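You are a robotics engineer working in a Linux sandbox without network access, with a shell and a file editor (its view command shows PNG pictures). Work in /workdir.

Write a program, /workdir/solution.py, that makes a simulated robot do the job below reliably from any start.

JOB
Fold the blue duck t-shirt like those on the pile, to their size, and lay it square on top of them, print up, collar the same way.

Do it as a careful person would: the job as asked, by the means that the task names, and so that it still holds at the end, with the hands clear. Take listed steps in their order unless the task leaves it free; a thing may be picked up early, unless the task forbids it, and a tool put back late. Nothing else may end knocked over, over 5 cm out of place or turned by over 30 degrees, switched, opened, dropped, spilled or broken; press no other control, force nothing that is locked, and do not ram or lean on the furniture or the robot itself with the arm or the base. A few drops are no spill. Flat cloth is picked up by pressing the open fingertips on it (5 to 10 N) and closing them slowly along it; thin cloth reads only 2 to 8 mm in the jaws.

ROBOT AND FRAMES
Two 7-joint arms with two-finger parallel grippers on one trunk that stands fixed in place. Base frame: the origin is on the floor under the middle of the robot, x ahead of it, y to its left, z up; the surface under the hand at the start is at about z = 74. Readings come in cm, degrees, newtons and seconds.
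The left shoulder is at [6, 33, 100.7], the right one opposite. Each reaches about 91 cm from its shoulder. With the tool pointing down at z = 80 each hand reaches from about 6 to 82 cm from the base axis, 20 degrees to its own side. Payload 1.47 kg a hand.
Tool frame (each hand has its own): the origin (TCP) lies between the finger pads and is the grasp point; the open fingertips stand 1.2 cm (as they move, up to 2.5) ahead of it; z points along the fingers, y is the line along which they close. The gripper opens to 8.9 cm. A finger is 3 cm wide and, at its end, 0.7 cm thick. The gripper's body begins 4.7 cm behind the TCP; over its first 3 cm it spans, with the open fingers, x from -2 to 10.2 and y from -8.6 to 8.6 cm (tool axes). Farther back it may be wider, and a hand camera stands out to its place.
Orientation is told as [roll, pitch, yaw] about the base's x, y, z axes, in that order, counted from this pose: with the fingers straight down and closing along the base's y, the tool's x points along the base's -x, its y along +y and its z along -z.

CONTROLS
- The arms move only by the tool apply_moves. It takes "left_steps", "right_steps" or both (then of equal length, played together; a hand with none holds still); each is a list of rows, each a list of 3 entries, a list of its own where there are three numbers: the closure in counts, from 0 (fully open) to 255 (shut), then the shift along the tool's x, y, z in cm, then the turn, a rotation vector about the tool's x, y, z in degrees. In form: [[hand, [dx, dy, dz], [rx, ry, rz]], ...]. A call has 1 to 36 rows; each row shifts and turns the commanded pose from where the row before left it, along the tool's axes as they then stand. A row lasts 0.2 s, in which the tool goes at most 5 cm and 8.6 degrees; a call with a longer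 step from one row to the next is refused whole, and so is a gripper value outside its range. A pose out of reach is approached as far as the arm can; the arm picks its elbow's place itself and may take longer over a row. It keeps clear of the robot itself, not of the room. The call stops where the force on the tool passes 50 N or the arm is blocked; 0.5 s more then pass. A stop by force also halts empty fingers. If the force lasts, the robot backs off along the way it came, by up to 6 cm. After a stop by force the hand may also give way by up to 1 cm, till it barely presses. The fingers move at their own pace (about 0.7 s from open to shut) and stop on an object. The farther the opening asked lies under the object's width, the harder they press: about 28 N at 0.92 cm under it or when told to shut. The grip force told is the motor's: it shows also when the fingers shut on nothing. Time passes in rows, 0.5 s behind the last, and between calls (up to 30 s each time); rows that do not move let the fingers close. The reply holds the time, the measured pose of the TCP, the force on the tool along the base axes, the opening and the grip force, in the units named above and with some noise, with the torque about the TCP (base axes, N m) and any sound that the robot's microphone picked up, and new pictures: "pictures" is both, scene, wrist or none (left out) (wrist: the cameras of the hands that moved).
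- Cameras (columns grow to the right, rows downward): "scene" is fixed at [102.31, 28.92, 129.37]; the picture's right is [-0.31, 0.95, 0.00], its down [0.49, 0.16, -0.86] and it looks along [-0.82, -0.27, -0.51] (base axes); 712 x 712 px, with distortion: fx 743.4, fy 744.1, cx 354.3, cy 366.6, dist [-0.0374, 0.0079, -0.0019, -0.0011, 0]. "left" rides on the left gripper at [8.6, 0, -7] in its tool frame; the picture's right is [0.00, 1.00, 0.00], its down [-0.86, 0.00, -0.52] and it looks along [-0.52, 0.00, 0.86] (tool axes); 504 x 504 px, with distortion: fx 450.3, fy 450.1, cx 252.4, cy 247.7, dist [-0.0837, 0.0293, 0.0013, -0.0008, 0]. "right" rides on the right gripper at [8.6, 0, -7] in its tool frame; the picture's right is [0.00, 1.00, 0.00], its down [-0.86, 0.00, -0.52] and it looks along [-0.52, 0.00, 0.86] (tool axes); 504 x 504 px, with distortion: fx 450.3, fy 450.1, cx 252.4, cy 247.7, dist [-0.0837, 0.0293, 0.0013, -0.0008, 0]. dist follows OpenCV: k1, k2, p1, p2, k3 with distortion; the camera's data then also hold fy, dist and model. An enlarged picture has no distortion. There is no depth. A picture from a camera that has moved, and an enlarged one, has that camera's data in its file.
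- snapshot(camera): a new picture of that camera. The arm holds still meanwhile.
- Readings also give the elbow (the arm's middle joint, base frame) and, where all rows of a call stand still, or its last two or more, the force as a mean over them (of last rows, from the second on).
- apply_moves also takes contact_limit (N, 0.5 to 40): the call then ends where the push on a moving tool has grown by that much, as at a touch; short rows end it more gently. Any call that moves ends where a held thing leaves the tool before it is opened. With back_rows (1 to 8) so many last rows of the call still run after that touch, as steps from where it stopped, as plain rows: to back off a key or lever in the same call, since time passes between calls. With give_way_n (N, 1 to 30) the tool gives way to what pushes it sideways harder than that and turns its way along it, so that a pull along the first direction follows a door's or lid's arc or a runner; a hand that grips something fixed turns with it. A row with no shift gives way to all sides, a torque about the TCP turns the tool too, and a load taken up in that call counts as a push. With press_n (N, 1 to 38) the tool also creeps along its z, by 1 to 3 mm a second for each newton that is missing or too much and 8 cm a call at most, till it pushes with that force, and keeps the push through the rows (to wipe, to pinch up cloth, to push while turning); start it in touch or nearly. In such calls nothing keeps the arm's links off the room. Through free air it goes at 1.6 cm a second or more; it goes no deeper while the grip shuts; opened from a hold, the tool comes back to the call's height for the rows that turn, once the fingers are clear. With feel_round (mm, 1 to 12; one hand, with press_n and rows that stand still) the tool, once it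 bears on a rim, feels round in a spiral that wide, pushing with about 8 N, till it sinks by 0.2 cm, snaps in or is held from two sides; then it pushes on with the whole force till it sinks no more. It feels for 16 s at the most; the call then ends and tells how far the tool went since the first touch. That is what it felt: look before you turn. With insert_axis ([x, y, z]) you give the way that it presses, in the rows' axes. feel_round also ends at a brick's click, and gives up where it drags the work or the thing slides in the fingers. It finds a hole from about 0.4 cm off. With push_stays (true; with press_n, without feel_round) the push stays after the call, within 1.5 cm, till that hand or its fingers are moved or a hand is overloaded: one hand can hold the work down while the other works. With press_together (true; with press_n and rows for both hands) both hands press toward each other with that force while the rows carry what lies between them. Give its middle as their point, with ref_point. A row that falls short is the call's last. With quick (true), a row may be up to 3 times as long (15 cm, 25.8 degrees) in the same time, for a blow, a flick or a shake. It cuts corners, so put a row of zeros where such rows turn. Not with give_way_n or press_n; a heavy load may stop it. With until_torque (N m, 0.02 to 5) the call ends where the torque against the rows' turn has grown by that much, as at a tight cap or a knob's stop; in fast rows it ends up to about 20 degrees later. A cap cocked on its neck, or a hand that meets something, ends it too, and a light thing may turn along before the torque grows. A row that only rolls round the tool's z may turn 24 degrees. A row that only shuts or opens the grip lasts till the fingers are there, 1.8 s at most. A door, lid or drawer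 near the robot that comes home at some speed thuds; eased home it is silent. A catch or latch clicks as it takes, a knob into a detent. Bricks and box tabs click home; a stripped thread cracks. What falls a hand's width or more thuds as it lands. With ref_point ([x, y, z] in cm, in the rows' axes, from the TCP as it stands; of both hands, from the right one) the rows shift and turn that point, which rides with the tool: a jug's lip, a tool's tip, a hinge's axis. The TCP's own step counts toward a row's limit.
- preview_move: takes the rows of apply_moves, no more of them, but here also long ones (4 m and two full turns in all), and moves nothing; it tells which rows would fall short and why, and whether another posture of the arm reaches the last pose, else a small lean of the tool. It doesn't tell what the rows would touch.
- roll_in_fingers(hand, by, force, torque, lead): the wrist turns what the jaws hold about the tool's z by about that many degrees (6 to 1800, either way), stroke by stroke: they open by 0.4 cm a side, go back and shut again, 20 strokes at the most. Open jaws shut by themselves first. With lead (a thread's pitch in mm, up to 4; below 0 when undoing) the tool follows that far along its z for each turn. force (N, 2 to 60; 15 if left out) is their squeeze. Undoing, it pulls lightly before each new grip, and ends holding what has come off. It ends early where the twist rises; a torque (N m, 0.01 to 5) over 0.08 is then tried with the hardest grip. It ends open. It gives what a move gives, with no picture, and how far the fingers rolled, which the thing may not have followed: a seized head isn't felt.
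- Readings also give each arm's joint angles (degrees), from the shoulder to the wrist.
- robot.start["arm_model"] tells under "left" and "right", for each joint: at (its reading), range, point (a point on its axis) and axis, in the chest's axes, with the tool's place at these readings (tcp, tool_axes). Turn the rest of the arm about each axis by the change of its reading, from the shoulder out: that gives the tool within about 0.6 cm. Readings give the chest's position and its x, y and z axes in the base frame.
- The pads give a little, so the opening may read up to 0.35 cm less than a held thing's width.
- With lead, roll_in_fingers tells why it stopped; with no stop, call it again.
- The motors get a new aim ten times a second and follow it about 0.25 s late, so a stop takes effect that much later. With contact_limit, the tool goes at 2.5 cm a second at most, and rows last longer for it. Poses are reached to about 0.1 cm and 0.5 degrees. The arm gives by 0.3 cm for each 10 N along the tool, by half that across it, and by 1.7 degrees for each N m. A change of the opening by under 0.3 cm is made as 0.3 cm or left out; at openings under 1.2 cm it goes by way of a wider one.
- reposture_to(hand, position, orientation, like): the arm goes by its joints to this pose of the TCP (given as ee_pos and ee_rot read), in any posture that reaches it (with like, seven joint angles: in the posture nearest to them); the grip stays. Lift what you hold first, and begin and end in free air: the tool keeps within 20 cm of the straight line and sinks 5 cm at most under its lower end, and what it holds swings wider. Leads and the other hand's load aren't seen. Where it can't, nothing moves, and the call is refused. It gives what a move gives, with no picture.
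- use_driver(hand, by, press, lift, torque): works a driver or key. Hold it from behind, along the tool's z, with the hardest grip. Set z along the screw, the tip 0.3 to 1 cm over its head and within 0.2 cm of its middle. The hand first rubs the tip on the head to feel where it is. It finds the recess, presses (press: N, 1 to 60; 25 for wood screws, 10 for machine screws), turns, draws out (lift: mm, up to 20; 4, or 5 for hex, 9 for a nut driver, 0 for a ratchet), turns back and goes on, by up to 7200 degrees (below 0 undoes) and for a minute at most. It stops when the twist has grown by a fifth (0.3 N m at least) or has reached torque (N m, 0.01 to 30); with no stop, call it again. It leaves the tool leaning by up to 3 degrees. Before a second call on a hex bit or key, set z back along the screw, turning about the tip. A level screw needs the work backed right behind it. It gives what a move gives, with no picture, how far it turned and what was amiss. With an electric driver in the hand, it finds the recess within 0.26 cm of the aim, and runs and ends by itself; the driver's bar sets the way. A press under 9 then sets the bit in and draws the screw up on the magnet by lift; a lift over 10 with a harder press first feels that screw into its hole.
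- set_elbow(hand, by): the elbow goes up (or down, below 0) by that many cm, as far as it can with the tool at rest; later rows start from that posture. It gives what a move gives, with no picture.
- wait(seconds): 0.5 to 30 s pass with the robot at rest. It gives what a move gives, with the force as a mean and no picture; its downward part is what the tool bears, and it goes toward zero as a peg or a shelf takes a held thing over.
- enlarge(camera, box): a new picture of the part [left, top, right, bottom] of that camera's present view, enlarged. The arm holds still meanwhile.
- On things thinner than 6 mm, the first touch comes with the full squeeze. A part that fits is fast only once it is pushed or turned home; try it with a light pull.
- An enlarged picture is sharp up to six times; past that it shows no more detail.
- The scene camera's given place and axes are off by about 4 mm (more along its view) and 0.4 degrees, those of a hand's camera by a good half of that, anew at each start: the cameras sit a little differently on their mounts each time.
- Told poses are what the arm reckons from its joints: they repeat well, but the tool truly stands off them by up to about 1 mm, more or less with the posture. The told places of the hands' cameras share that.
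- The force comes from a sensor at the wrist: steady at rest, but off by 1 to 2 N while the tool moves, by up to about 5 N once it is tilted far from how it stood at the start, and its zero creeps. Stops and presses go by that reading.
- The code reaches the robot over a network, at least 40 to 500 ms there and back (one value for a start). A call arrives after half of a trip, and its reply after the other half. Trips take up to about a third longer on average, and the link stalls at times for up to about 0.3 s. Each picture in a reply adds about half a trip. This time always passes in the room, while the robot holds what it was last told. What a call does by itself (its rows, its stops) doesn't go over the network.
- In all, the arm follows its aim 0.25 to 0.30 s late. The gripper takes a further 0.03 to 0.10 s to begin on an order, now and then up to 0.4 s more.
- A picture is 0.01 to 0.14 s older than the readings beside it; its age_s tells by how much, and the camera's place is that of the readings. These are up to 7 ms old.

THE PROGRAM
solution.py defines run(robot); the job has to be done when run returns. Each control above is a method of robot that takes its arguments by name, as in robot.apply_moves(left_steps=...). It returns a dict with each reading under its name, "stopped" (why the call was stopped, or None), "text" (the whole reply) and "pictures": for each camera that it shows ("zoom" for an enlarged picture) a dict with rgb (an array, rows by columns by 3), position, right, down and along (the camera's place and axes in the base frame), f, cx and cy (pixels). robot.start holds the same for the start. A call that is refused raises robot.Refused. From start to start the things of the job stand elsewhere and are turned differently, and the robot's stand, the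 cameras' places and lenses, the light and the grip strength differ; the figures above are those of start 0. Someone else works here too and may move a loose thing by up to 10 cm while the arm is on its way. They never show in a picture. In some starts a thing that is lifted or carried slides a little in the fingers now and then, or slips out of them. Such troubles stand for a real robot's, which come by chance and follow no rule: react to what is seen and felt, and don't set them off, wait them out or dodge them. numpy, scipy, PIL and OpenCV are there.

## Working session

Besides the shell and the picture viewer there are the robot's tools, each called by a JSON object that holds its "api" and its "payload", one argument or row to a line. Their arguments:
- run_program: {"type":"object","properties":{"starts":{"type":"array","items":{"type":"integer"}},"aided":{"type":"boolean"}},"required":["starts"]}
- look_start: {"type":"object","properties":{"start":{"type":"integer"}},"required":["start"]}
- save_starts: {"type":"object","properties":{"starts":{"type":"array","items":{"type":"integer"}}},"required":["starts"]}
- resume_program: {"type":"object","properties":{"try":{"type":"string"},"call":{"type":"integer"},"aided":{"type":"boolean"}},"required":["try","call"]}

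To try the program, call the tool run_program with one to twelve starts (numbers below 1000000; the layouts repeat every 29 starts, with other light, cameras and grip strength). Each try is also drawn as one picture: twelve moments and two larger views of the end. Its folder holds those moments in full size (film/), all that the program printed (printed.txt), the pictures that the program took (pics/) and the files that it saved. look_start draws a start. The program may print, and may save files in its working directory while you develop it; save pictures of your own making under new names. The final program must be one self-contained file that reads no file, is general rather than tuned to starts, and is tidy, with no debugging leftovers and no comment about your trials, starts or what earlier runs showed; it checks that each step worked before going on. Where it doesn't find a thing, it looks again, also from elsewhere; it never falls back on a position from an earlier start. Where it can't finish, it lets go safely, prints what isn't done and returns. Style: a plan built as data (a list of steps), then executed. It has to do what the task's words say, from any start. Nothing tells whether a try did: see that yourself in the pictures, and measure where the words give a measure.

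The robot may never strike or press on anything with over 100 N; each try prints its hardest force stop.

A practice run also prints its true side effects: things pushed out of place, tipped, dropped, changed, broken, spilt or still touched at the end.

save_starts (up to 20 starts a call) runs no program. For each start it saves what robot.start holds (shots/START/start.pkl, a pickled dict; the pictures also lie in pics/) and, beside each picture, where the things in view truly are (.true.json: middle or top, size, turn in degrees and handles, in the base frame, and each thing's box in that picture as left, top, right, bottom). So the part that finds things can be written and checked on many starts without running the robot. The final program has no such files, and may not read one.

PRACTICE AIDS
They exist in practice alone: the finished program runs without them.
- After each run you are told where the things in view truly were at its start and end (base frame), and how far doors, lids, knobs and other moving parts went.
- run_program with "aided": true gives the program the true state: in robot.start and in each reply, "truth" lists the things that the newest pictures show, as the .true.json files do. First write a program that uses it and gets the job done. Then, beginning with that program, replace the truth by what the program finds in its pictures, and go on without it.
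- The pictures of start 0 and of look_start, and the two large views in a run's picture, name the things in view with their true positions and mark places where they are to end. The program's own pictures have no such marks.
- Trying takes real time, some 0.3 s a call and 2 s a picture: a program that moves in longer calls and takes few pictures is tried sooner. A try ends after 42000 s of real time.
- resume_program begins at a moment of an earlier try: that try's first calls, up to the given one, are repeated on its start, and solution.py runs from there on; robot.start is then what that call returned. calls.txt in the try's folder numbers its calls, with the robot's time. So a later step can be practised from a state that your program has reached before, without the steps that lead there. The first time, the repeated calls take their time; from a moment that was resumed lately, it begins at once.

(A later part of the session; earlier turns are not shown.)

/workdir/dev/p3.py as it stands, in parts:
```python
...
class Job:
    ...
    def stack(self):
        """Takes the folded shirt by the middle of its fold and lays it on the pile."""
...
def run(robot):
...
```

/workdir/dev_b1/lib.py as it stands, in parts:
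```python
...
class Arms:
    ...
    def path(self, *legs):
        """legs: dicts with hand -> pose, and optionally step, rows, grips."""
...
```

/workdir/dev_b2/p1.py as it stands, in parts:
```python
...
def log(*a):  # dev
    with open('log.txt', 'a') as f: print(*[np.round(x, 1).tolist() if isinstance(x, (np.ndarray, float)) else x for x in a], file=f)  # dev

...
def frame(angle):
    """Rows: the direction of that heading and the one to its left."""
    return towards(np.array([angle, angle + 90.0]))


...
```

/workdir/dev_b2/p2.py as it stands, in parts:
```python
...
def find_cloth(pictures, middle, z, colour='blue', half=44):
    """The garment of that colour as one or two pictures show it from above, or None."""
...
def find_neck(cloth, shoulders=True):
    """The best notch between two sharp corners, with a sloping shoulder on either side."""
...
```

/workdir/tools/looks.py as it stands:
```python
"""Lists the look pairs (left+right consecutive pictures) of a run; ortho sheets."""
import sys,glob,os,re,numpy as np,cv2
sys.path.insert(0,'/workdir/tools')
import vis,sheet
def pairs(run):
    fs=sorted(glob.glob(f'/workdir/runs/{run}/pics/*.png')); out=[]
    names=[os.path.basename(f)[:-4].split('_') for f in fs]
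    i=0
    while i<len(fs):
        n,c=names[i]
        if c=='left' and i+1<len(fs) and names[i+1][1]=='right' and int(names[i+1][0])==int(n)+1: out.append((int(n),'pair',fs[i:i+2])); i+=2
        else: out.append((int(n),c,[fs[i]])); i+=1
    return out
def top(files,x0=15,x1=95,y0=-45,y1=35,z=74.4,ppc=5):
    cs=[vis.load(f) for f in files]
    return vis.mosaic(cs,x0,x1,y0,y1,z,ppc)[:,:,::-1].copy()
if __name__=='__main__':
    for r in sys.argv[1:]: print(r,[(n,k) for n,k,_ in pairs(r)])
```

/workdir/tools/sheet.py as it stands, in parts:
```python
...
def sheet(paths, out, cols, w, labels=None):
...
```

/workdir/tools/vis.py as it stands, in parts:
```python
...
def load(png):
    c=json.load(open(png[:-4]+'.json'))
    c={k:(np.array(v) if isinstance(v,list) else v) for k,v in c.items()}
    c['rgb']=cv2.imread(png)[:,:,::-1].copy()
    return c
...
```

```bash
cd /workdir; for s in 33 36 38 41 43 44; do echo "=== $s"; grep -E '^(variant|edges|STEP|span|neck|look|SETBACK|grab|stacked|box|shoulders|refused)' runs/019_start$s/log.txt | sed -e 's/np.float64//g' -e 's/shoulders.*span/sh span/' -e 's/STEP \(.\{12\}\).* t /\n#\1 /' | cut -c1-110 | tr '\n' '|' | sed 's/|#/\n#/g'; echo; done
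```

```text
=== 33
variant 3|
#find the shi 0.0 real 0|edges 28.2 26.8|
#slide the tr 16.8 real 86|
#shake the sh 45.4 real 717|look [53.9, -56.9] area 244 duck 0 True|grab right [53.9, -56.9] -180.0|span 22.7|span 42.2|look [43.7, -6.5] area 625 duck 0 True|neck 13.9 [51.9, 1.0] 31.7|
#shake the sh 105.8 real 3460|look [43.6, -6.5] area 619 duck 0 True|grab left [36.5, 17.1] 103.4|span 40.9|look [41.5, -3.6] area 527 duck 0 True|neck 3.0 [47.9, 6.1] 24.5|
#shake the sh 156.8 real 5147|look [41.4, -3.5] area 522 duck 0 True|grab left [39.5, 20.8] 96.6|span 41.4|look [43.3, 0.0] area 629 duck 0 True|neck 2.5 [50.2, 11.3] 36.9|
#lay it flat, 204.9 real 6499|sh span 18.7 sure False print False|look [48.8, -11.4] area 891 duck 0 True|neck 10.7 [43.8, -27.0] -128.6|neck 10.7 [43.8, -27.0] -128.6|
#lay it flat, 235.0 real 7154|sh span 19.2 sure False print False|look [50.5, -8.9] area 1189 duck 0 True|neck 1.0 [40.8, -27.3] -119.6|neck 1.0 [40.8, -27.3] -119.6|
#lay it flat, 263.6 real 7622|sh span 25.4 sure True print False|look [58.5, -9.5] area 1291 duck 65 True|neck inf None None|neck inf None None|
=== 36
variant 3|
#find the shi 0.0 real 0|edges 22.9 41.8|
#slide the tr 14.8 real 73|
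#shake the sh 39.9 real 667|look [47.4, -41.3] area 247 duck 0 True|grab right [47.4, -41.3] -180.0|span 19.7|span 36.1|span 39.1|span 40.0|look [42.1, 0.6] area 496 duck 0 True|neck inf None None|
#shake the sh 124.2 real 4967|look [42.1, 0.5] area 494 duck 0 True|grab left [35.8, 18.3] 109.9|span 39.9|look [39.2, 2.6] area 510 duck 0 True|neck 40.5 [36.8, -20.9] -19.8|
#shake the sh 166.1 real 6361|look [39.2, 2.5] area 505 duck 0 True|grab left [34.7, 20.0] 110.6|span 34.5|span 44.3|SETBACK a move was stopped: stopped in row 9 (right hand): the force on the tool passed its limit at 69 N (the|look [45.0, -4.3] area 507 duck 0 True|neck 5.5 [53.6, 4.2] 21.4|
=== 38
variant 0|
#find the shi 0.0 real 0|edges 33.5 37.0|
#slide the tr 14.6 real 74|
#shake the sh 41.7 real 744|look [56.3, -47.0] area 248 duck 0 True|grab right [56.3, -47.0] -180.0|span 22.8|span 41.0|look [46.5, -5.2] area 841 duck 9 True|neck 13.4 [54.3, 7.7] 56.1|
#shake the sh 97.1 real 3325|look [46.4, -5.2] area 835 duck 9 True|grab left [36.4, 17.0] 106.9|span 41.7|look [45.9, -0.4] area 856 duck 5 True|neck 0.3 [54.2, 12.4] 40.4|
#lay it flat, 138.8 real 4585|sh span 21.8 sure True print True|look [57.8, 0.6] area 1262 duck 59 True|neck 0.4 [67.8, 19.5] 61.6|
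#fold the sid 165.4 real 5125|look [57.5, 1.6] area 675 duck 67 True|box [57.6, 2.4] 88.1 42.7 16.0 bulge 0.8 fill 1.0 notch 0.2 [21.3, -0.2] duck [7.2, -0.6]|
#fold it in h 195.3 real 5857|look [55.3, 9.9] area 384 duck 57 True|box [55.2, 10.0] 87.3 22.8 18.2 bulge 0.6 fill 0.9 notch 0.0 [11.3, -0.1] duck [-3.5, -0.5]|
#lay it on th 221.6 real 6514|look [54.6, -78.8] area 353 duck 70 True|box [54.8, -78.7] 0.9 21.9 17.2 bulge 0.5 fill 0.9 notch 2.3 [10.7, -0.9] duck [-3.7, -0.5]|stacked [0.6, -0.0] -1.0 [[0.2, 0.3], [0.5, 0.0], [0.7, -0.0], [1.0, -0.3]]|
#slide the tr 264.9 real 7318|
=== 41
variant 0|
#find the shi 0.0 real 0|edges 23.0 32.4|
#slide the tr 13.7 real 72|
#shake the sh 37.4 real 730|look [45.7, -51.7] area 242 duck 0 True|grab right [45.7, -51.7] -180.0|span 21.1|span 41.6|look [48.2, -3.5] area 910 duck 13 True|neck 0.8 [56.9, 10.1] 47.4|
#lay it flat, 90.7 real 3738|sh span 21.8 sure True print True|look [46.5, -4.5] area 1369 duck 68 True|neck 6.9 [57.8, 13.1] 68.8|
#fold the sid 114.3 real 4246|look [57.2, 0.1] area 675 duck 67 True|box [57.1, 0.9] 85.0 43.4 16.0 bulge 0.3 fill 1.0 notch 2.7 [21.8, 0.1] duck [7.2, -0.1]|
#fold it in h 144.9 real 5136|look [56.7, 5.1] area 365 duck 64 True|box [56.8, 5.5] 85.4 23.0 17.1 bulge 0.6 fill 0.9 notch 1.0 [11.3, 0.6] duck [-3.9, -0.5]|
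#lay it on th 167.8 real 5705|look [44.3, -83.7] area 348 duck 22 True|refused right [40.1, -53.6, 96.0, -211.1, 31.9, -71.5] it found no way there; nothing moved|refused right [40.1, -53.6, 96.0, -211.1, 31.9, -71.5] it found no way there; nothing moved|box [44.9, -83.7] 0.6 22.5 16.8 bulge 0.5 fill 0.9 notch 2.1 [11.0, 0.0] duck [-4.0, -2.1]|box [44.9, -83.7] 0.6 22.5 16.8 bulge 0.5 fill 0.9 notch 2.1 [11.0, 0.0] duck [-4.0, -2.1]|box [44.9, -83.7] 0.6 22.5 16.8 bulge 0.5 fill 0.9 notch 2.1 [11.0, 0.0] duck [-4.0, -2.1]|neck 11.3 [55.9, -83.5] -5.7|neck 11.3 [55.9, -83.5] -5.7|
#shake the sh 208.1 real 6554|look [44.4, -83.7] area 355 duck 22 True|grab right [36.5, -89.4] -317.0|span 19.9|span 19.7|span 22.1|span 41.4|look [44.1, -6.7] area 653 duck 0 True|neck 1.1 [45.2, -23.2] -57.4|
#lay it flat, 298.2 real 9880|sh span 19.2 sure False print False|look [57.5, 2.0] area 998 duck 0 True|neck 33.3 [36.8, 1.7] -124.3|neck 33.3 [36.8, 1.7] -124.3|
=== 43
variant 3|
#find the shi 0.0 real 0|edges 28.3 41.7|
#slide the tr 18.2 real 89|
#shake the sh 47.1 real 723|look [54.6, -42.6] area 244 duck 0 True|grab right [54.6, -42.6] -180.0|span 21.6|span 39.4|span 37.1|span 41.7|look [48.9, -5.5] area 1058 duck 0 True|neck 27.7 [38.1, 17.2] 50.0|
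#shake the sh 140.3 real 5141|look [48.9, -5.5] area 1050 duck 0 True|grab left [36.5, 16.9] 113.0|span 39.1|span 41.1|SETBACK a move was stopped: stopped in row 8 (right hand): the force on the tool passed its limit at 50 N (the|look [54.2, -8.6] area 1087 duck 0 True|neck 32.6 [45.3, 12.3] 34.6|
#shake the sh 211.0 real 7297|look [54.2, -8.6] area 1079 duck 0 True|grab left [43.5, 12.4] 98.7|span 40.1|look [47.0, -1.6] area 1034 duck 0 True|neck inf None None|
=== 44
variant 3|
#find the shi 0.0 real 0|edges 37.9 37.6|
#slide the tr 17.2 real 78|
#shake the sh 43.6 real 688|look [56.4, -46.6] area 241 duck 0 True|grab right [56.4, -46.6] -180.0|span 20.2|span 42.0|look [49.3, -5.6] area 852 duck 0 True|neck 0.1 [58.6, 5.9] 37.3|
#lay it flat, 108.4 real 3671|sh span 19.2 sure False print False|look [58.0, 2.8] area 1260 duck 0 True|neck 4.1 [48.8, -16.0] -120.8|neck 4.1 [48.8, -16.0] -120.8|
#lay it flat, 135.0 real 4243|sh span 23.6 sure True print False|look [64.6, -0.9] area 1323 duck 64 True|neck 0.9 [73.0, 19.4] 68.7|
#fold the sid 159.0 real 4819|look [55.9, 4.6] area 644 duck 65 True|box [56.1, 5.0] 85.8 42.7 15.1 bulge 2.6 fill 1.0 notch 0.2 [21.3, -0.6] duck [6.8, -1.9]|neck 8.6 [48.1, 20.7] -198.8|neck 8.6 [48.1, 20.7] -198.8|
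#shake the sh 192.7 real 5575|look [55.9, 4.6] area 648 duck 66 True|grab left [62.4, 23.7] 248.5|span 36.4|span 37.3|span 38.0|span 43.9|look [51.3, -4.6] area 912 duck 0 True|neck 0.3 [60.1, 8.3] 39.8|
#lay it flat, 284.9 real 8753|sh span 19.2 sure False print False|look [60.5, 1.3] area 1253 duck 68 True|neck 13.0 [47.8, -16.7] -120.7|neck 13.0 [47.8, -16.7] -120.7|
```

```bash
cd /workdir; for s in 46 47 50 51 56 57; do echo "=== $s"; grep -E '^(variant|edges|STEP|span|neck|look|SETBACK|grab|stacked|box|shoulders|refused)' runs/019_start$s/log.txt | sed -e 's/np.float64//g' -e 's/shoulders.*span/sh span/' -e 's/STEP \(.\{12\}\).* t /\n#\1 /' | cut -c1-110 | tr '\n' '|' | sed 's/|#/\n#/g'; echo; done
```

```text
=== 46
variant 0|
#find the shi 0.0 real 0|edges 23.1 41.9|
#slide the tr 14.2 real 67|
#shake the sh 40.4 real 691|look [48.4, -40.9] area 250 duck 0 True|grab right [48.4, -40.9] -180.0|span 22.2|span 37.1|span 35.8|span 42.0|look [48.7, -4.6] area 1050 duck 0 True|neck 19.5 [38.2, 18.7] 49.9|
#shake the sh 134.8 real 5480|look [48.6, -4.6] area 1044 duck 0 True|grab left [35.8, 18.8] 111.8|span 41.4|look [46.8, -0.8] area 1011 duck 0 True|neck inf None None|
#shake the sh 177.5 real 6790|look [46.8, -0.9] area 1003 duck 0 True|grab left [40.4, 22.1] 91.4|span 42.7|look [46.6, 1.3] area 851 duck 6 True|neck 0.2 [56.2, 14.0] 36.9|
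#lay it flat, 220.2 real 7873|sh span 21.8 sure True print True|look [53.7, 6.3] area 1270 duck 66 True|neck 0.3 [67.3, 22.5] 49.0|
#fold the sid 248.2 real 8348|look [45.8, 13.1] area 679 duck 67 True|box [46.4, 13.4] 39.5 43.0 16.0 bulge 1.3 fill 1.0 notch 0.0 [21.6, -0.4] duck [6.9, -1.2]|
#fold it in h 278.1 real 8947|look [58.7, 8.6] area 351 duck 65 True|box [58.7, 8.6] 8.9 21.5 17.0 bulge 0.7 fill 1.0 notch 19.1 [-4.6, -8.2] duck [-3.1, -1.4]|box [58.7, 8.6] 8.9 21.5 17.0 bulge 0.7 fill 1.0 notch 19.1 [-4.6, -8.2] duck [-3.1, -1.4]|neck 28.8 [55.5, -0.2] -85.0|neck 28.8 [55.5, -0.2] -85.0|
=== 47
variant 3|
#find the shi 0.0 real 0|edges 38.1 42.2|
#slide the tr 14.6 real 77|
#shake the sh 43.9 real 749|look [56.3, -41.6] area 251 duck 0 True|grab right [56.3, -41.6] -180.0|span 22.4|span 41.5|look [53.0, -4.9] area 1086 duck 0 True|neck 19.0 [42.2, 17.9] 48.8|
#shake the sh 105.6 real 3705|look [53.0, -4.9] area 1079 duck 0 True|grab left [40.0, 17.7] 111.5|span 40.2|look [50.9, 0.4] area 1030 duck 0 True|neck inf None None|
#shake the sh 151.6 real 5207|look [50.9, 0.4] area 1023 duck 0 True|grab left [40.4, 24.4] 105.4|span 39.1|span 41.6|SETBACK a move was stopped: stopped in row 8 (right hand): the force on the tool passed its limit at 50 N (the|look [58.5, -8.9] area 1070 duck 0 True|neck inf None None|
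#shake the sh 213.0 real 7137|look [58.5, -8.9] area 1065 duck 0 True|grab left [46.5, 13.6] 109.2|span 40.4|look [50.8, -0.3] area 1007 duck 0 True|neck inf None None|
=== 50
variant 3|
#find the shi 0.0 real 0|edges 33.6 42.4|
#slide the tr 17.6 real 81|
#shake the sh 50.5 real 731|look [52.5, -40.9] area 242 duck 0 True|grab right [52.5, -40.9] -180.0|span 20.9|span 43.0|look [47.5, -1.8] area 873 duck 12 True|neck 32.5 [59.9, -14.6] -81.2|
#shake the sh 115.7 real 3610|look [47.5, -1.9] area 868 duck 12 True|grab left [37.1, 19.6] 109.1|span 43.8|look [45.1, 1.0] area 842 duck 6 True|neck 0.1 [53.0, 14.3] 41.0|
#lay it flat, 177.7 real 5519|sh span 21.8 sure True print True|look [60.2, 6.9] area 1212 duck 65 True|neck 0.6 [68.7, 26.5] 66.7|
#fold the sid 207.5 real 6048|look [57.4, 0.9] area 667 duck 67 True|box [57.5, 1.6] 84.2 42.8 15.8 bulge 1.4 fill 1.0 notch 0.4 [21.5, 0.4] duck [7.6, -0.6]|
#fold it in h 243.0 real 6860|look [55.6, 7.6] area 379 duck 69 True|box [55.5, 7.8] 86.1 22.3 18.3 bulge 0.8 fill 0.9 notch 0.3 [10.9, -0.9] duck [-3.5, -1.0]|
#lay it on th 272.4 real 7477|look [53.6, -73.2] area 317 duck 63 True|box [53.4, -73.4] -2.7 20.5 16.2 bulge 1.2 fill 1.0 notch 4.9 [10.3, -0.6] duck [-4.4, -0.7]|stacked [-0.5, -0.3] -4.2 [[-0.7, 1.2], [0.5, -0.2], [-1.6, -0.3], [-0.4, -1.7]]|
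#slide the tr 323.7 real 8395|
=== 51
variant 3|
#find the shi 0.0 real 0|edges 27.5 31.7|
#slide the tr 14.7 real 80|
#shake the sh 41.4 real 720|look [43.2, -51.2] area 245 duck 0 True|grab right [43.2, -51.2] -180.0|span 21.4|span 43.0|look [47.3, -3.7] area 881 duck 7 True|neck 0.1 [56.1, 9.2] 43.6|
#lay it flat, 102.7 real 3530|sh span 21.8 sure True print True|look [49.9, -4.0] area 1314 duck 62 True|neck 0.1 [61.7, 14.4] 59.1|
#fold the sid 130.8 real 3961|look [58.4, 0.3] area 679 duck 65 True|box [58.4, 0.9] 85.6 42.9 16.2 bulge 0.2 fill 1.0 notch 0.3 [21.5, -0.3] duck [7.4, -0.4]|
#fold it in h 160.4 real 4709|look [57.8, 5.5] area 395 duck 66 True|box [57.8, 5.5] 86.2 22.7 18.3 bulge 1.2 fill 1.0 notch 0.1 [11.5, -0.4] duck [-3.5, -1.0]|
#lay it on th 187.3 real 5318|look [43.1, -82.6] area 367 duck 69 True|refused right [39.6, -53.3, 96.0, -211.1, 31.9, -71.7] it found no way there; nothing moved|refused right [39.6, -53.3, 96.0, -211.1, 31.9, -71.7] it found no way there; nothing moved|box [43.1, -82.6] 2.2 21.5 18.1 bulge 0.8 fill 0.9 notch 5.0 [10.5, -2.7] duck [-3.1, -1.0]|box [43.1, -82.6] 2.2 21.5 18.1 bulge 0.8 fill 0.9 notch 5.0 [10.5, -2.7] duck [-3.1, -1.0]|box [43.1, -82.6] 2.2 21.5 18.1 bulge 0.8 fill 0.9 notch 5.0 [10.5, -2.7] duck [-3.1, -1.0]|neck 11.4 [53.7, -84.9] -2.0|neck 11.4 [53.7, -84.9] -2.0|
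#shake the sh 229.9 real 6143|look [43.2, -82.5] area 376 duck 70 True|grab right [34.9, -88.5] -322.9|span 19.9|span 19.9|span 21.4|span 44.4|look [47.7, -4.4] area 978 duck 54 True|neck 0.1 [57.5, -17.5] -42.2|
#lay it flat, 328.5 real 9954|sh span 21.8 sure True print True|look [56.5, 3.7] area 1261 duck 63 True|neck 1.0 [74.9, 14.3] 36.2|
#fold the sid 356.1 real 10212|look [56.9, 3.1] area 675 duck 63 True|box [57.1, 4.3] 85.4 42.6 16.1 bulge 1.3 fill 1.0 notch 0.3 [21.0, -0.4] duck [7.0, -1.2]|
#fold it in h 386.4 real 10629|look [59.0, 5.5] area 371 duck 64 True|box [58.8, 5.6] 82.6 21.9 18.1 bulge 1.1 fill 0.9 notch 0.7 [10.7, 0.1] duck [-3.6, -1.0]|
#lay it on th 412.7 real 10955|look [44.5, -83.0] area 348 duck 67 True|refused right [39.6, -53.3, 96.0, -211.1, 31.9, -71.8] it found no way there; nothing moved|refused right [39.6, -53.3, 96.0, -211.1, 31.9, -71.8] it found no way there; nothing moved|box [44.7, -82.9] 4.9 20.6 17.7 bulge 0.9 fill 1.0 notch 0.9 [10.0, -0.3] duck [-3.3, -0.7]|stacked [1.1, 0.3] 2.9 [[1.8, -0.4], [1.0, -0.1], [1.3, 0.6], [0.4, 1.0]]|
#slide the tr 458.3 real 11439|
=== 56
variant 3|
#find the shi 0.0 real 0|edges 18.4 27.5|
#slide the tr 16.2 real 79|
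#shake the sh 41.9 real 672|look [38.9, -57.6] area 247 duck 0 True|grab right [38.9, -57.6] -180.0|span 20.0|span 41.1|look [46.4, -5.3] area 869 duck 0 True|neck 0.1 [56.1, 6.0] 37.3|
#lay it flat, 101.0 real 3519|sh span 19.2 sure False print False|SETBACK a move was out of reach|look [51.2, -5.2] area 1289 duck 0 True|neck 1.0 [40.9, -23.4] -119.0|neck 1.0 [40.9, -23.4] -119.0|
#lay it flat, 131.5 real 3895|sh span 24.5 sure True print False|look [47.2, -9.2] area 1388 duck 65 True|neck 0.2 [62.3, 6.0] 47.0|
#fold the sid 154.2 real 4496|look [59.2, -0.8] area 674 duck 69 True|box [59.1, -0.1] 85.4 43.2 15.7 bulge 1.6 fill 1.0 notch 0.4 [21.7, 0.3] duck [7.4, 0.4]|
#fold it in h 182.6 real 5110|look [58.5, 5.9] area 364 duck 61 True|box [58.4, 6.0] 84.3 22.0 17.6 bulge 1.1 fill 0.9 notch 0.1 [11.0, 0.8] duck [-3.3, 0.5]|
#lay it on th 211.9 real 6008|look [39.8, -89.0] area 346 duck 75 True|refused right [35.0, -59.0, 96.0, -221.8, 28.5, -75.2] it found no way there; nothing moved|refused right [35.0, -59.0, 96.0, -221.8, 28.5, -75.2] it found no way there; nothing moved|box [39.9, -88.9] 0.4 21.3 16.9 bulge 0.9 fill 1.0 notch 0.9 [10.7, 0.8] duck [-3.0, 0.5]|stacked [0.9, 0.0] -1.4 [[0.7, 0.7], [1.1, -0.1], [0.7, 0.1], [1.1, -0.6]]|
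#slide the tr 255.2 real 6822|
=== 57
variant 2|
#find the shi 0.0 real 0|edges 23.4 47.8|
#slide the tr 17.6 real 79|
#shake the sh 50.1 real 709|look [47.3, -31.6] area 251 duck 0 True|grab right [47.3, -31.6] -180.0|span 21.3|span 41.8|look [48.6, 4.7] area 1091 duck 0 True|neck 23.7 [37.9, 27.8] 47.3|
#shake the sh 113.1 real 3662|look [48.6, 4.7] area 1084 duck 0 True|grab left [35.8, 28.0] 110.2|span 40.3|look [47.8, 7.8] area 1032 duck 0 True|neck inf None None|
#shake the sh 161.4 real 5198|look [47.8, 7.7] area 1026 duck 0 True|grab left [42.0, 28.5] 266.9|span 39.8|look [48.9, 6.6] area 1052 duck 0 True|neck inf None None|
#shake the sh 209.6 real 6603|look [48.9, 6.6] area 1045 duck 0 True|grab left [36.2, 28.5] 96.8|span 41.1|look [47.6, 7.4] area 1017 duck 0 True|neck inf None None|
#shake the sh 257.0 real 7881|look [47.6, 7.4] area 1009 duck 0 True|grab left [41.6, 28.6] 263.3|span 39.7|look [45.3, 4.9] area 833 duck 0 True|neck 0.2 [55.0, 15.9] 36.4|
#lay it flat, 305.8 real 8950|sh span 19.2 sure False print False|look [56.2, 18.5] area 1290 duck 0 True|neck 1.5 [39.7, 33.0] -225.9|neck 1.5 [39.7, 33.0] -225.9|
#lay it flat, 335.6 real 9508|sh span 25.4 sure True print False|look [52.0, 16.2] area 1392 duck 68 True|neck 0.3 [67.4, 0.9] -43.4|
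#fold the sid 364.5 real 9846|look [55.1, 3.0] area 688 duck 67 True|box [55.8, 2.7] -32.4 43.1 16.1 bulge 0.9 fill 1.0 notch 0.1 [21.7, 0.1] duck [7.0, -0.2]|
#fold it in h 403.1 real 10337|look [59.1, 6.2] area 381 duck 69 True|box [59.1, 6.0] 7.7 22.3 17.8 bulge 0.4 fill 1.0 notch 5.9 [11.1, 0.9] duck [-3.2, -0.2]|
#lay it on th 434.7 real 10763|look [43.8, -63.6] area 356 duck 71 True|box [43.8, -63.6] -2.1 22.0 17.0 bulge 0.6 fill 1.0 notch 1.5 [11.1, 0.2] duck [-3.7, -0.2]|stacked [0.1, -0.3] -4.0 [[-0.8, 0.8], [0.4, 0.3], [-0.1, -0.8], [1.1, -1.3]]|
#slide the tr 479.9 real 11208|
```

```bash
cd /workdir; cat > tools/seq.py <<'EOF'
"""Maps the looks of a log to picture files: list of (step, n, files, logline)."""
import re,sys; sys.path.insert(0,'/workdir/tools')
import looks
def seq(run):
    # pairs after the tray was parked, in order; 'look' lines in order
    t=open(f'/workdir/runs/{run}/log.txt').read().split('\n')
    calls=[l for l in open(f'/workdir/runs/{run}/calls.txt') if re.match(r'\s*\d+',l)]
    return t,calls
if __name__=='__main__':
    t,c=seq(sys.argv[1]); print(''.join(x[:110].rstrip()+'\n' for x in c[:50])); print(looks.pairs(sys.argv[1])[:3])
EOF
python tools/seq.py 019_start33 | cut -c1-200 | sed -n '1,14p;28,52p'; python tools/looks.py 019_start33; cat runs/019_start33/pics/005_right.json | head -c 600
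```

```text
1 3.7 s reposture_to
2 7.7 s reposture_to
3 8.0 s snapshot
4 8.4 s snapshot
5 12.1 s reposture_to
6 12.4 s snapshot
7 14.3 s reposture_to
8 14.6 s snapshot
9 16.8 s reposture_to
10 17.0 s snapshot
11 19.0 s reposture_to
12 22.7 s reposture_to
13 23.8 s apply_moves
14 24.0 s snapshot
28 49.0 s apply_moves
29 49.3 s snapshot
30 50.5 s reposture_to
31 52.1 s reposture_to
32 59.7 s apply_moves
33 64.1 s apply_moves
34 67.3 s apply_moves
35 70.9 s apply_moves
36 74.4 s apply_moves
37 76.8 s apply_moves
38 81.1 s apply_moves
39 84.3 s apply_moves
40 87.2 s apply_moves
41 90.7 s apply_moves
42 93.9 s apply_moves
43 98.4 s apply_moves
44 101.5 s reposture_to
45 104.2 s reposture_to
46 105.8 s apply_moves
47 106.0 s snapshot
48 106.4 s snapshot
49 108.0 s reposture_to
50 109.2 s reposture_to

[(0, 'left', ['/workdir/runs/019_start33/pics/000_left.png']), (0, 'right', ['/workdir/runs/019_start33/pics/000_right.png']), (0, 'scene', ['/workdir/runs/019_start33/pics/000_scene.png'])]
019_start33 [(0, 'left'), (0, 'right'), (0, 'scene'), (4, 'pair'), (7, 'right'), (10, 'right'), (12, 'right'), (17, 'pair'), (32, 'right'), (36, 'right'), (43, 'left'), (43, 'right'), (51, 'left'), (51, 'right'), (62, 'pair'), (68, 'pair'), (76, 'left'), (76, 'right'), (87, 'pair'), (93, 'pair'), (100, 'left'), (100, 'right'), (110, 'pair'), (118, 'scene'), (126, 'pair'), (133, 'scene'), (139, 'pair'), (145, 'scene'), (150, 'pair')]
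{"position": [44.39, -18.13, 145.83], "right": [0.3634, -0.9316, -0.0016], "down": [-0.9252, -0.3607, -0.118], "along": [0.1093, 0.0443, -0.993], "f": 450.3, "cx": 252.4, "cy": 247.7, "fy": 450.1, "dist": [-0.0837, 0.0293, 0.0013, -0.0008, 0], "model": "radial", "age_s": 0.044}
```

```bash
cd /workdir; cat > tools/states.py <<'EOF'
"""Sheet of all two-camera looks at the shirt in the given runs. usage: states.py out cols run..."""
import sys; sys.path[:0]=['/workdir/tools','/workdir']
import looks,sheet,vis,numpy as np,solution as S
def states(run):
    out=[];last=-99
    for n,k,f in looks.pairs(run):
        if k!='pair' or n<45: continue
        dup=n-last<=7; last=n
        if dup: continue
        c=S.find_cloth([vis.load(x) for x in f],np.array([55.,0]),74.5)
        if c: out.append((n,f,c))
    return out
if __name__=='__main__':
    ims=[];labs=[]
    for r in sys.argv[3:]:
        for n,f,c in states(r):
            if c.area<450 or 630<c.area<720 and len(c.duck)>3000: continue
            x,y=c.middle
            ims.append(looks.top(f,x-32,x+32,y-32,y+32,ppc=4.2)); labs.append(f'{r[9:]}:{n} {c.area:.0f} {S.find_neck(c).misfit:.1f}')
    sheet.sheet(ims,sys.argv[1],int(sys.argv[2]),268,labs)
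EOF
python tools/states.py tmp/a.png 6 019_start{33,36,38,41,43,44}; python tools/states.py tmp/b.png 6 019_start{46,47,50,51,56,57}
```

```text
(no output)
```

View /workdir/tmp/a.png

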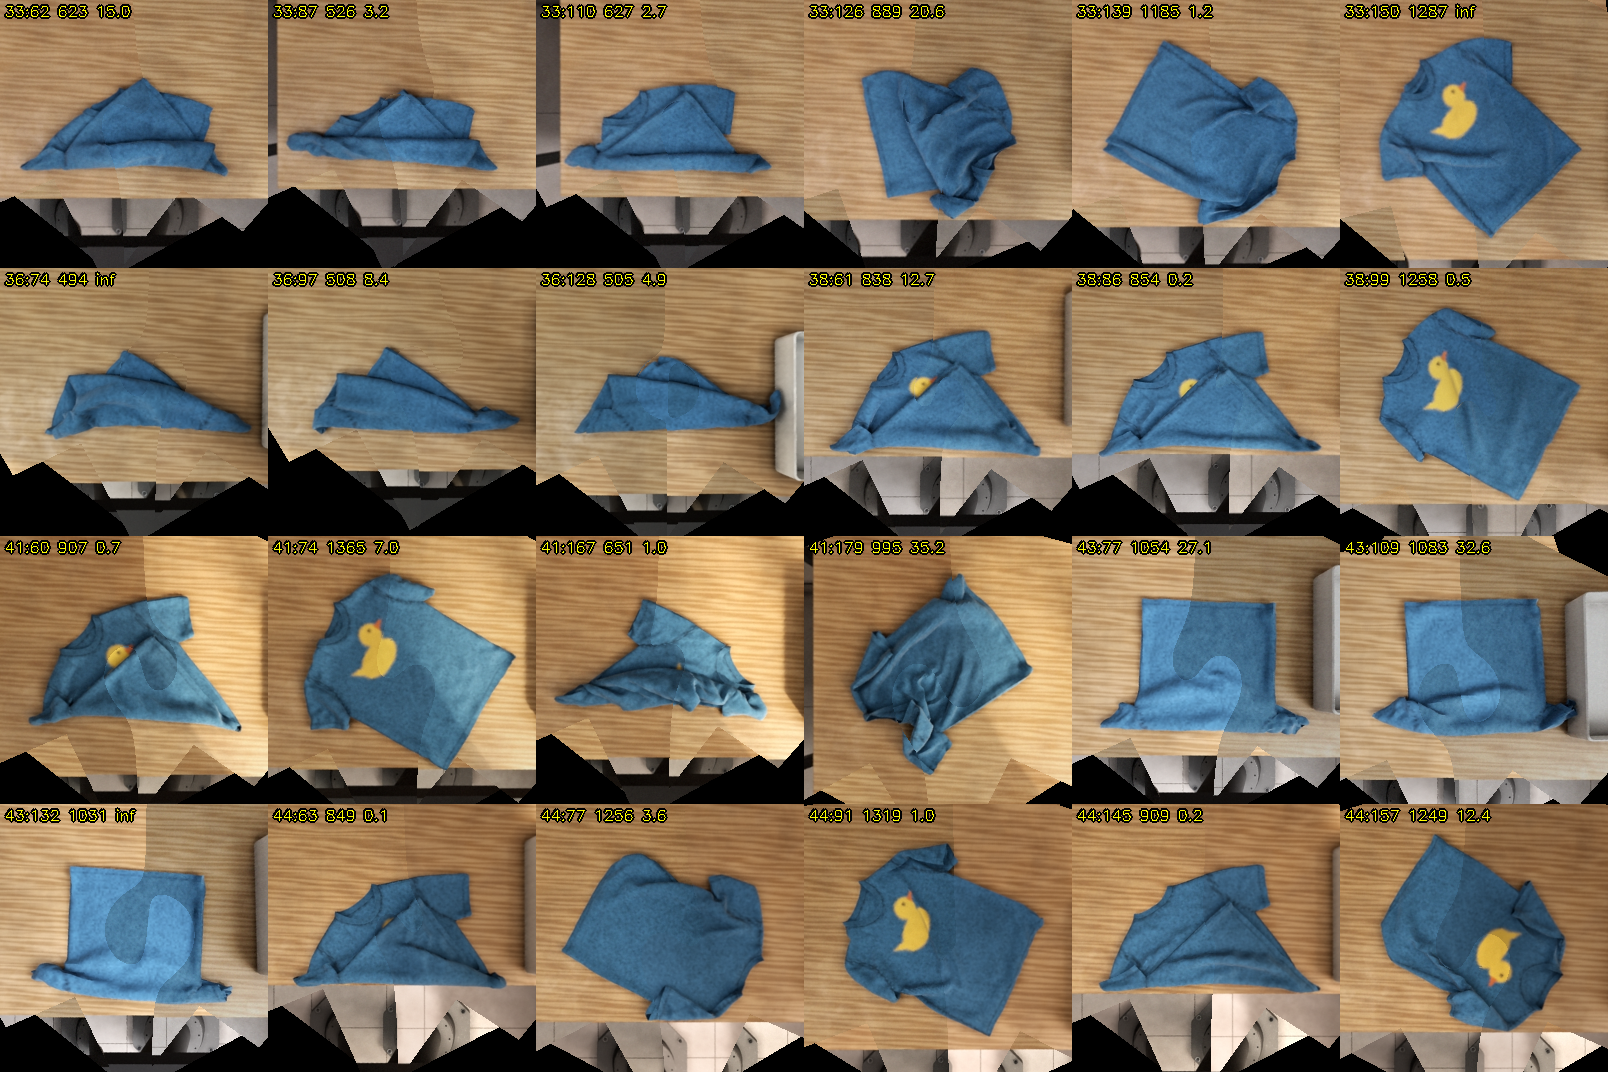

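View /workdir/tmp/b.png

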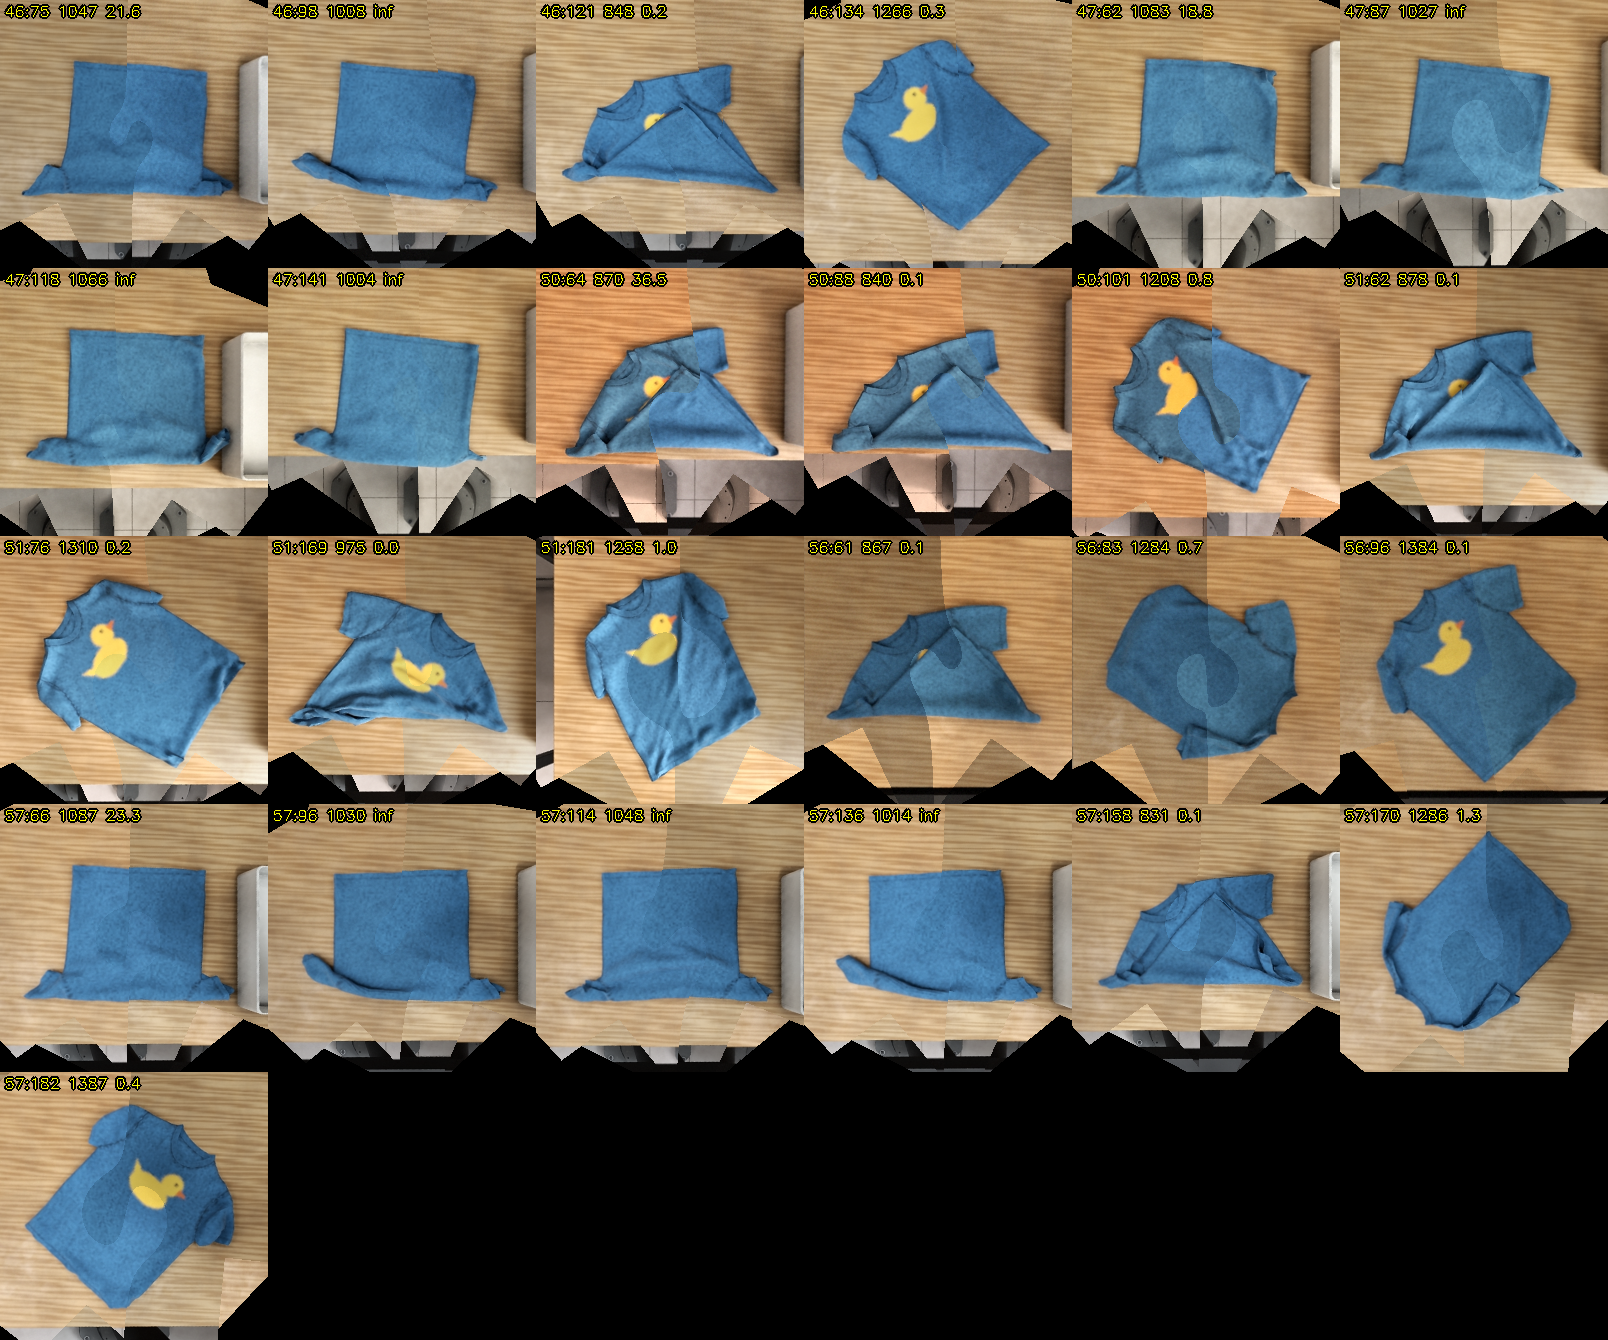

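```bash
cd /workdir; cat > tools/stacks.py <<'EOF'
"""Top and side views of each stacking. usage: stacks.py out run..."""
import sys,re,glob; sys.path[:0]=['/workdir/tools','/workdir']
import looks,sheet,vis,numpy as np,cv2,solution as S
def stacks(run):
    P=looks.pairs(run); t=open(f'/workdir/runs/{run}/log.txt').read()
    pile=re.findall(r'pile ([\d.]+) (\[.*?\]) (\S+) (\S+) (\S+)',t)[-1]
    out=[]
    for i,(n,k,f) in enumerate(P):
        if k=='zoom':
            packet=[p for p in P[:i] if p[1]=='pair'][-1]
            out.append(dict(top=P[i-1][2][0],side=[p[2][0] for p in P[i+1:i+3]],packet=packet[2],z=float(pile[0]),m=np.array(eval(pile[1])),a=float(pile[2]),l=float(pile[3]),w=float(pile[4]),v=re.search(r'variant (\d)',t).group(1)))
    return out
if __name__=='__main__':
    ims=[];labs=[]
    for r in sys.argv[2:]:
        for d in stacks(r):
            c=S.find_cloth([vis.load(x) for x in d['packet']],np.array([55.,0]),75.2); x,y=c.middle
            ims.append(looks.top(d['packet'][1:],x-15,x+15,y-15,y+15,z=75.4,ppc=8.8)); labs.append(f'{r[9:]} packet')
            x,y=d['m']; im=looks.top([d['top']],x-15,x+15,y-15,y+15,z=79.6,ppc=8.8)
            c=np.array([[1,1],[1,-1],[-1,-1],[-1,1]])*[d['l']/2,d['w']/2]@S.frame(d['a'])
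            cv2.polylines(im,[np.int32(np.stack([(15-c[:,1])*8.8,(15-c[:,0])*8.8],1))],True,(255,255,255),1)
            ims.append(im); labs.append(f'{r[9:]} v{d["v"]}')
            im=cv2.imread(d['side'][0]); ims.append(im[110:400,107:397]); labs.append('')
    sheet.sheet(ims,sys.argv[1],6,264,labs)
EOF
python tools/stacks.py tmp/a.png 019_start{38,41,50,51,56,57}; python - <<'EOF'
import sys; sys.path[:0]=['/workdir/tools','/workdir']
import looks,sheet,states,cv2
ims=[cv2.imread('/workdir/tmp/a.png')]
row=[];labs=[]
for r,sel in (('019_start44',lambda c:630<c.area<720),('019_start46',lambda c:c.area<720)):
    for n,f,c in states.states(r):
        if sel(c):
            x,y=c.middle; h=24 if c.area>500 else 15
            row.append(looks.top(f[1:],x-h,x+h,y-h,y+h,z=75,ppc=132/h)); labs.append(f'{r[9:]}:{n}')
for r,n in (('019_start38',61),('019_start50',64),('018_start8',71)):
    f={a:f for a,k,f in looks.pairs(r) if k=='pair'}[n]; row.append(looks.top(f[:1],33,63,-6,24,ppc=8.8)); labs.append(f'{r[9:]}:{n}')
sheet.sheet(row[:6],'/workdir/tmp/b.png',6,264,labs)
import numpy as np
cv2.imwrite('/workdir/tmp/a.png',np.vstack([ims[0],cv2.imread('/workdir/tmp/b.png')]))
EOF
```

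```text
(no output)
```

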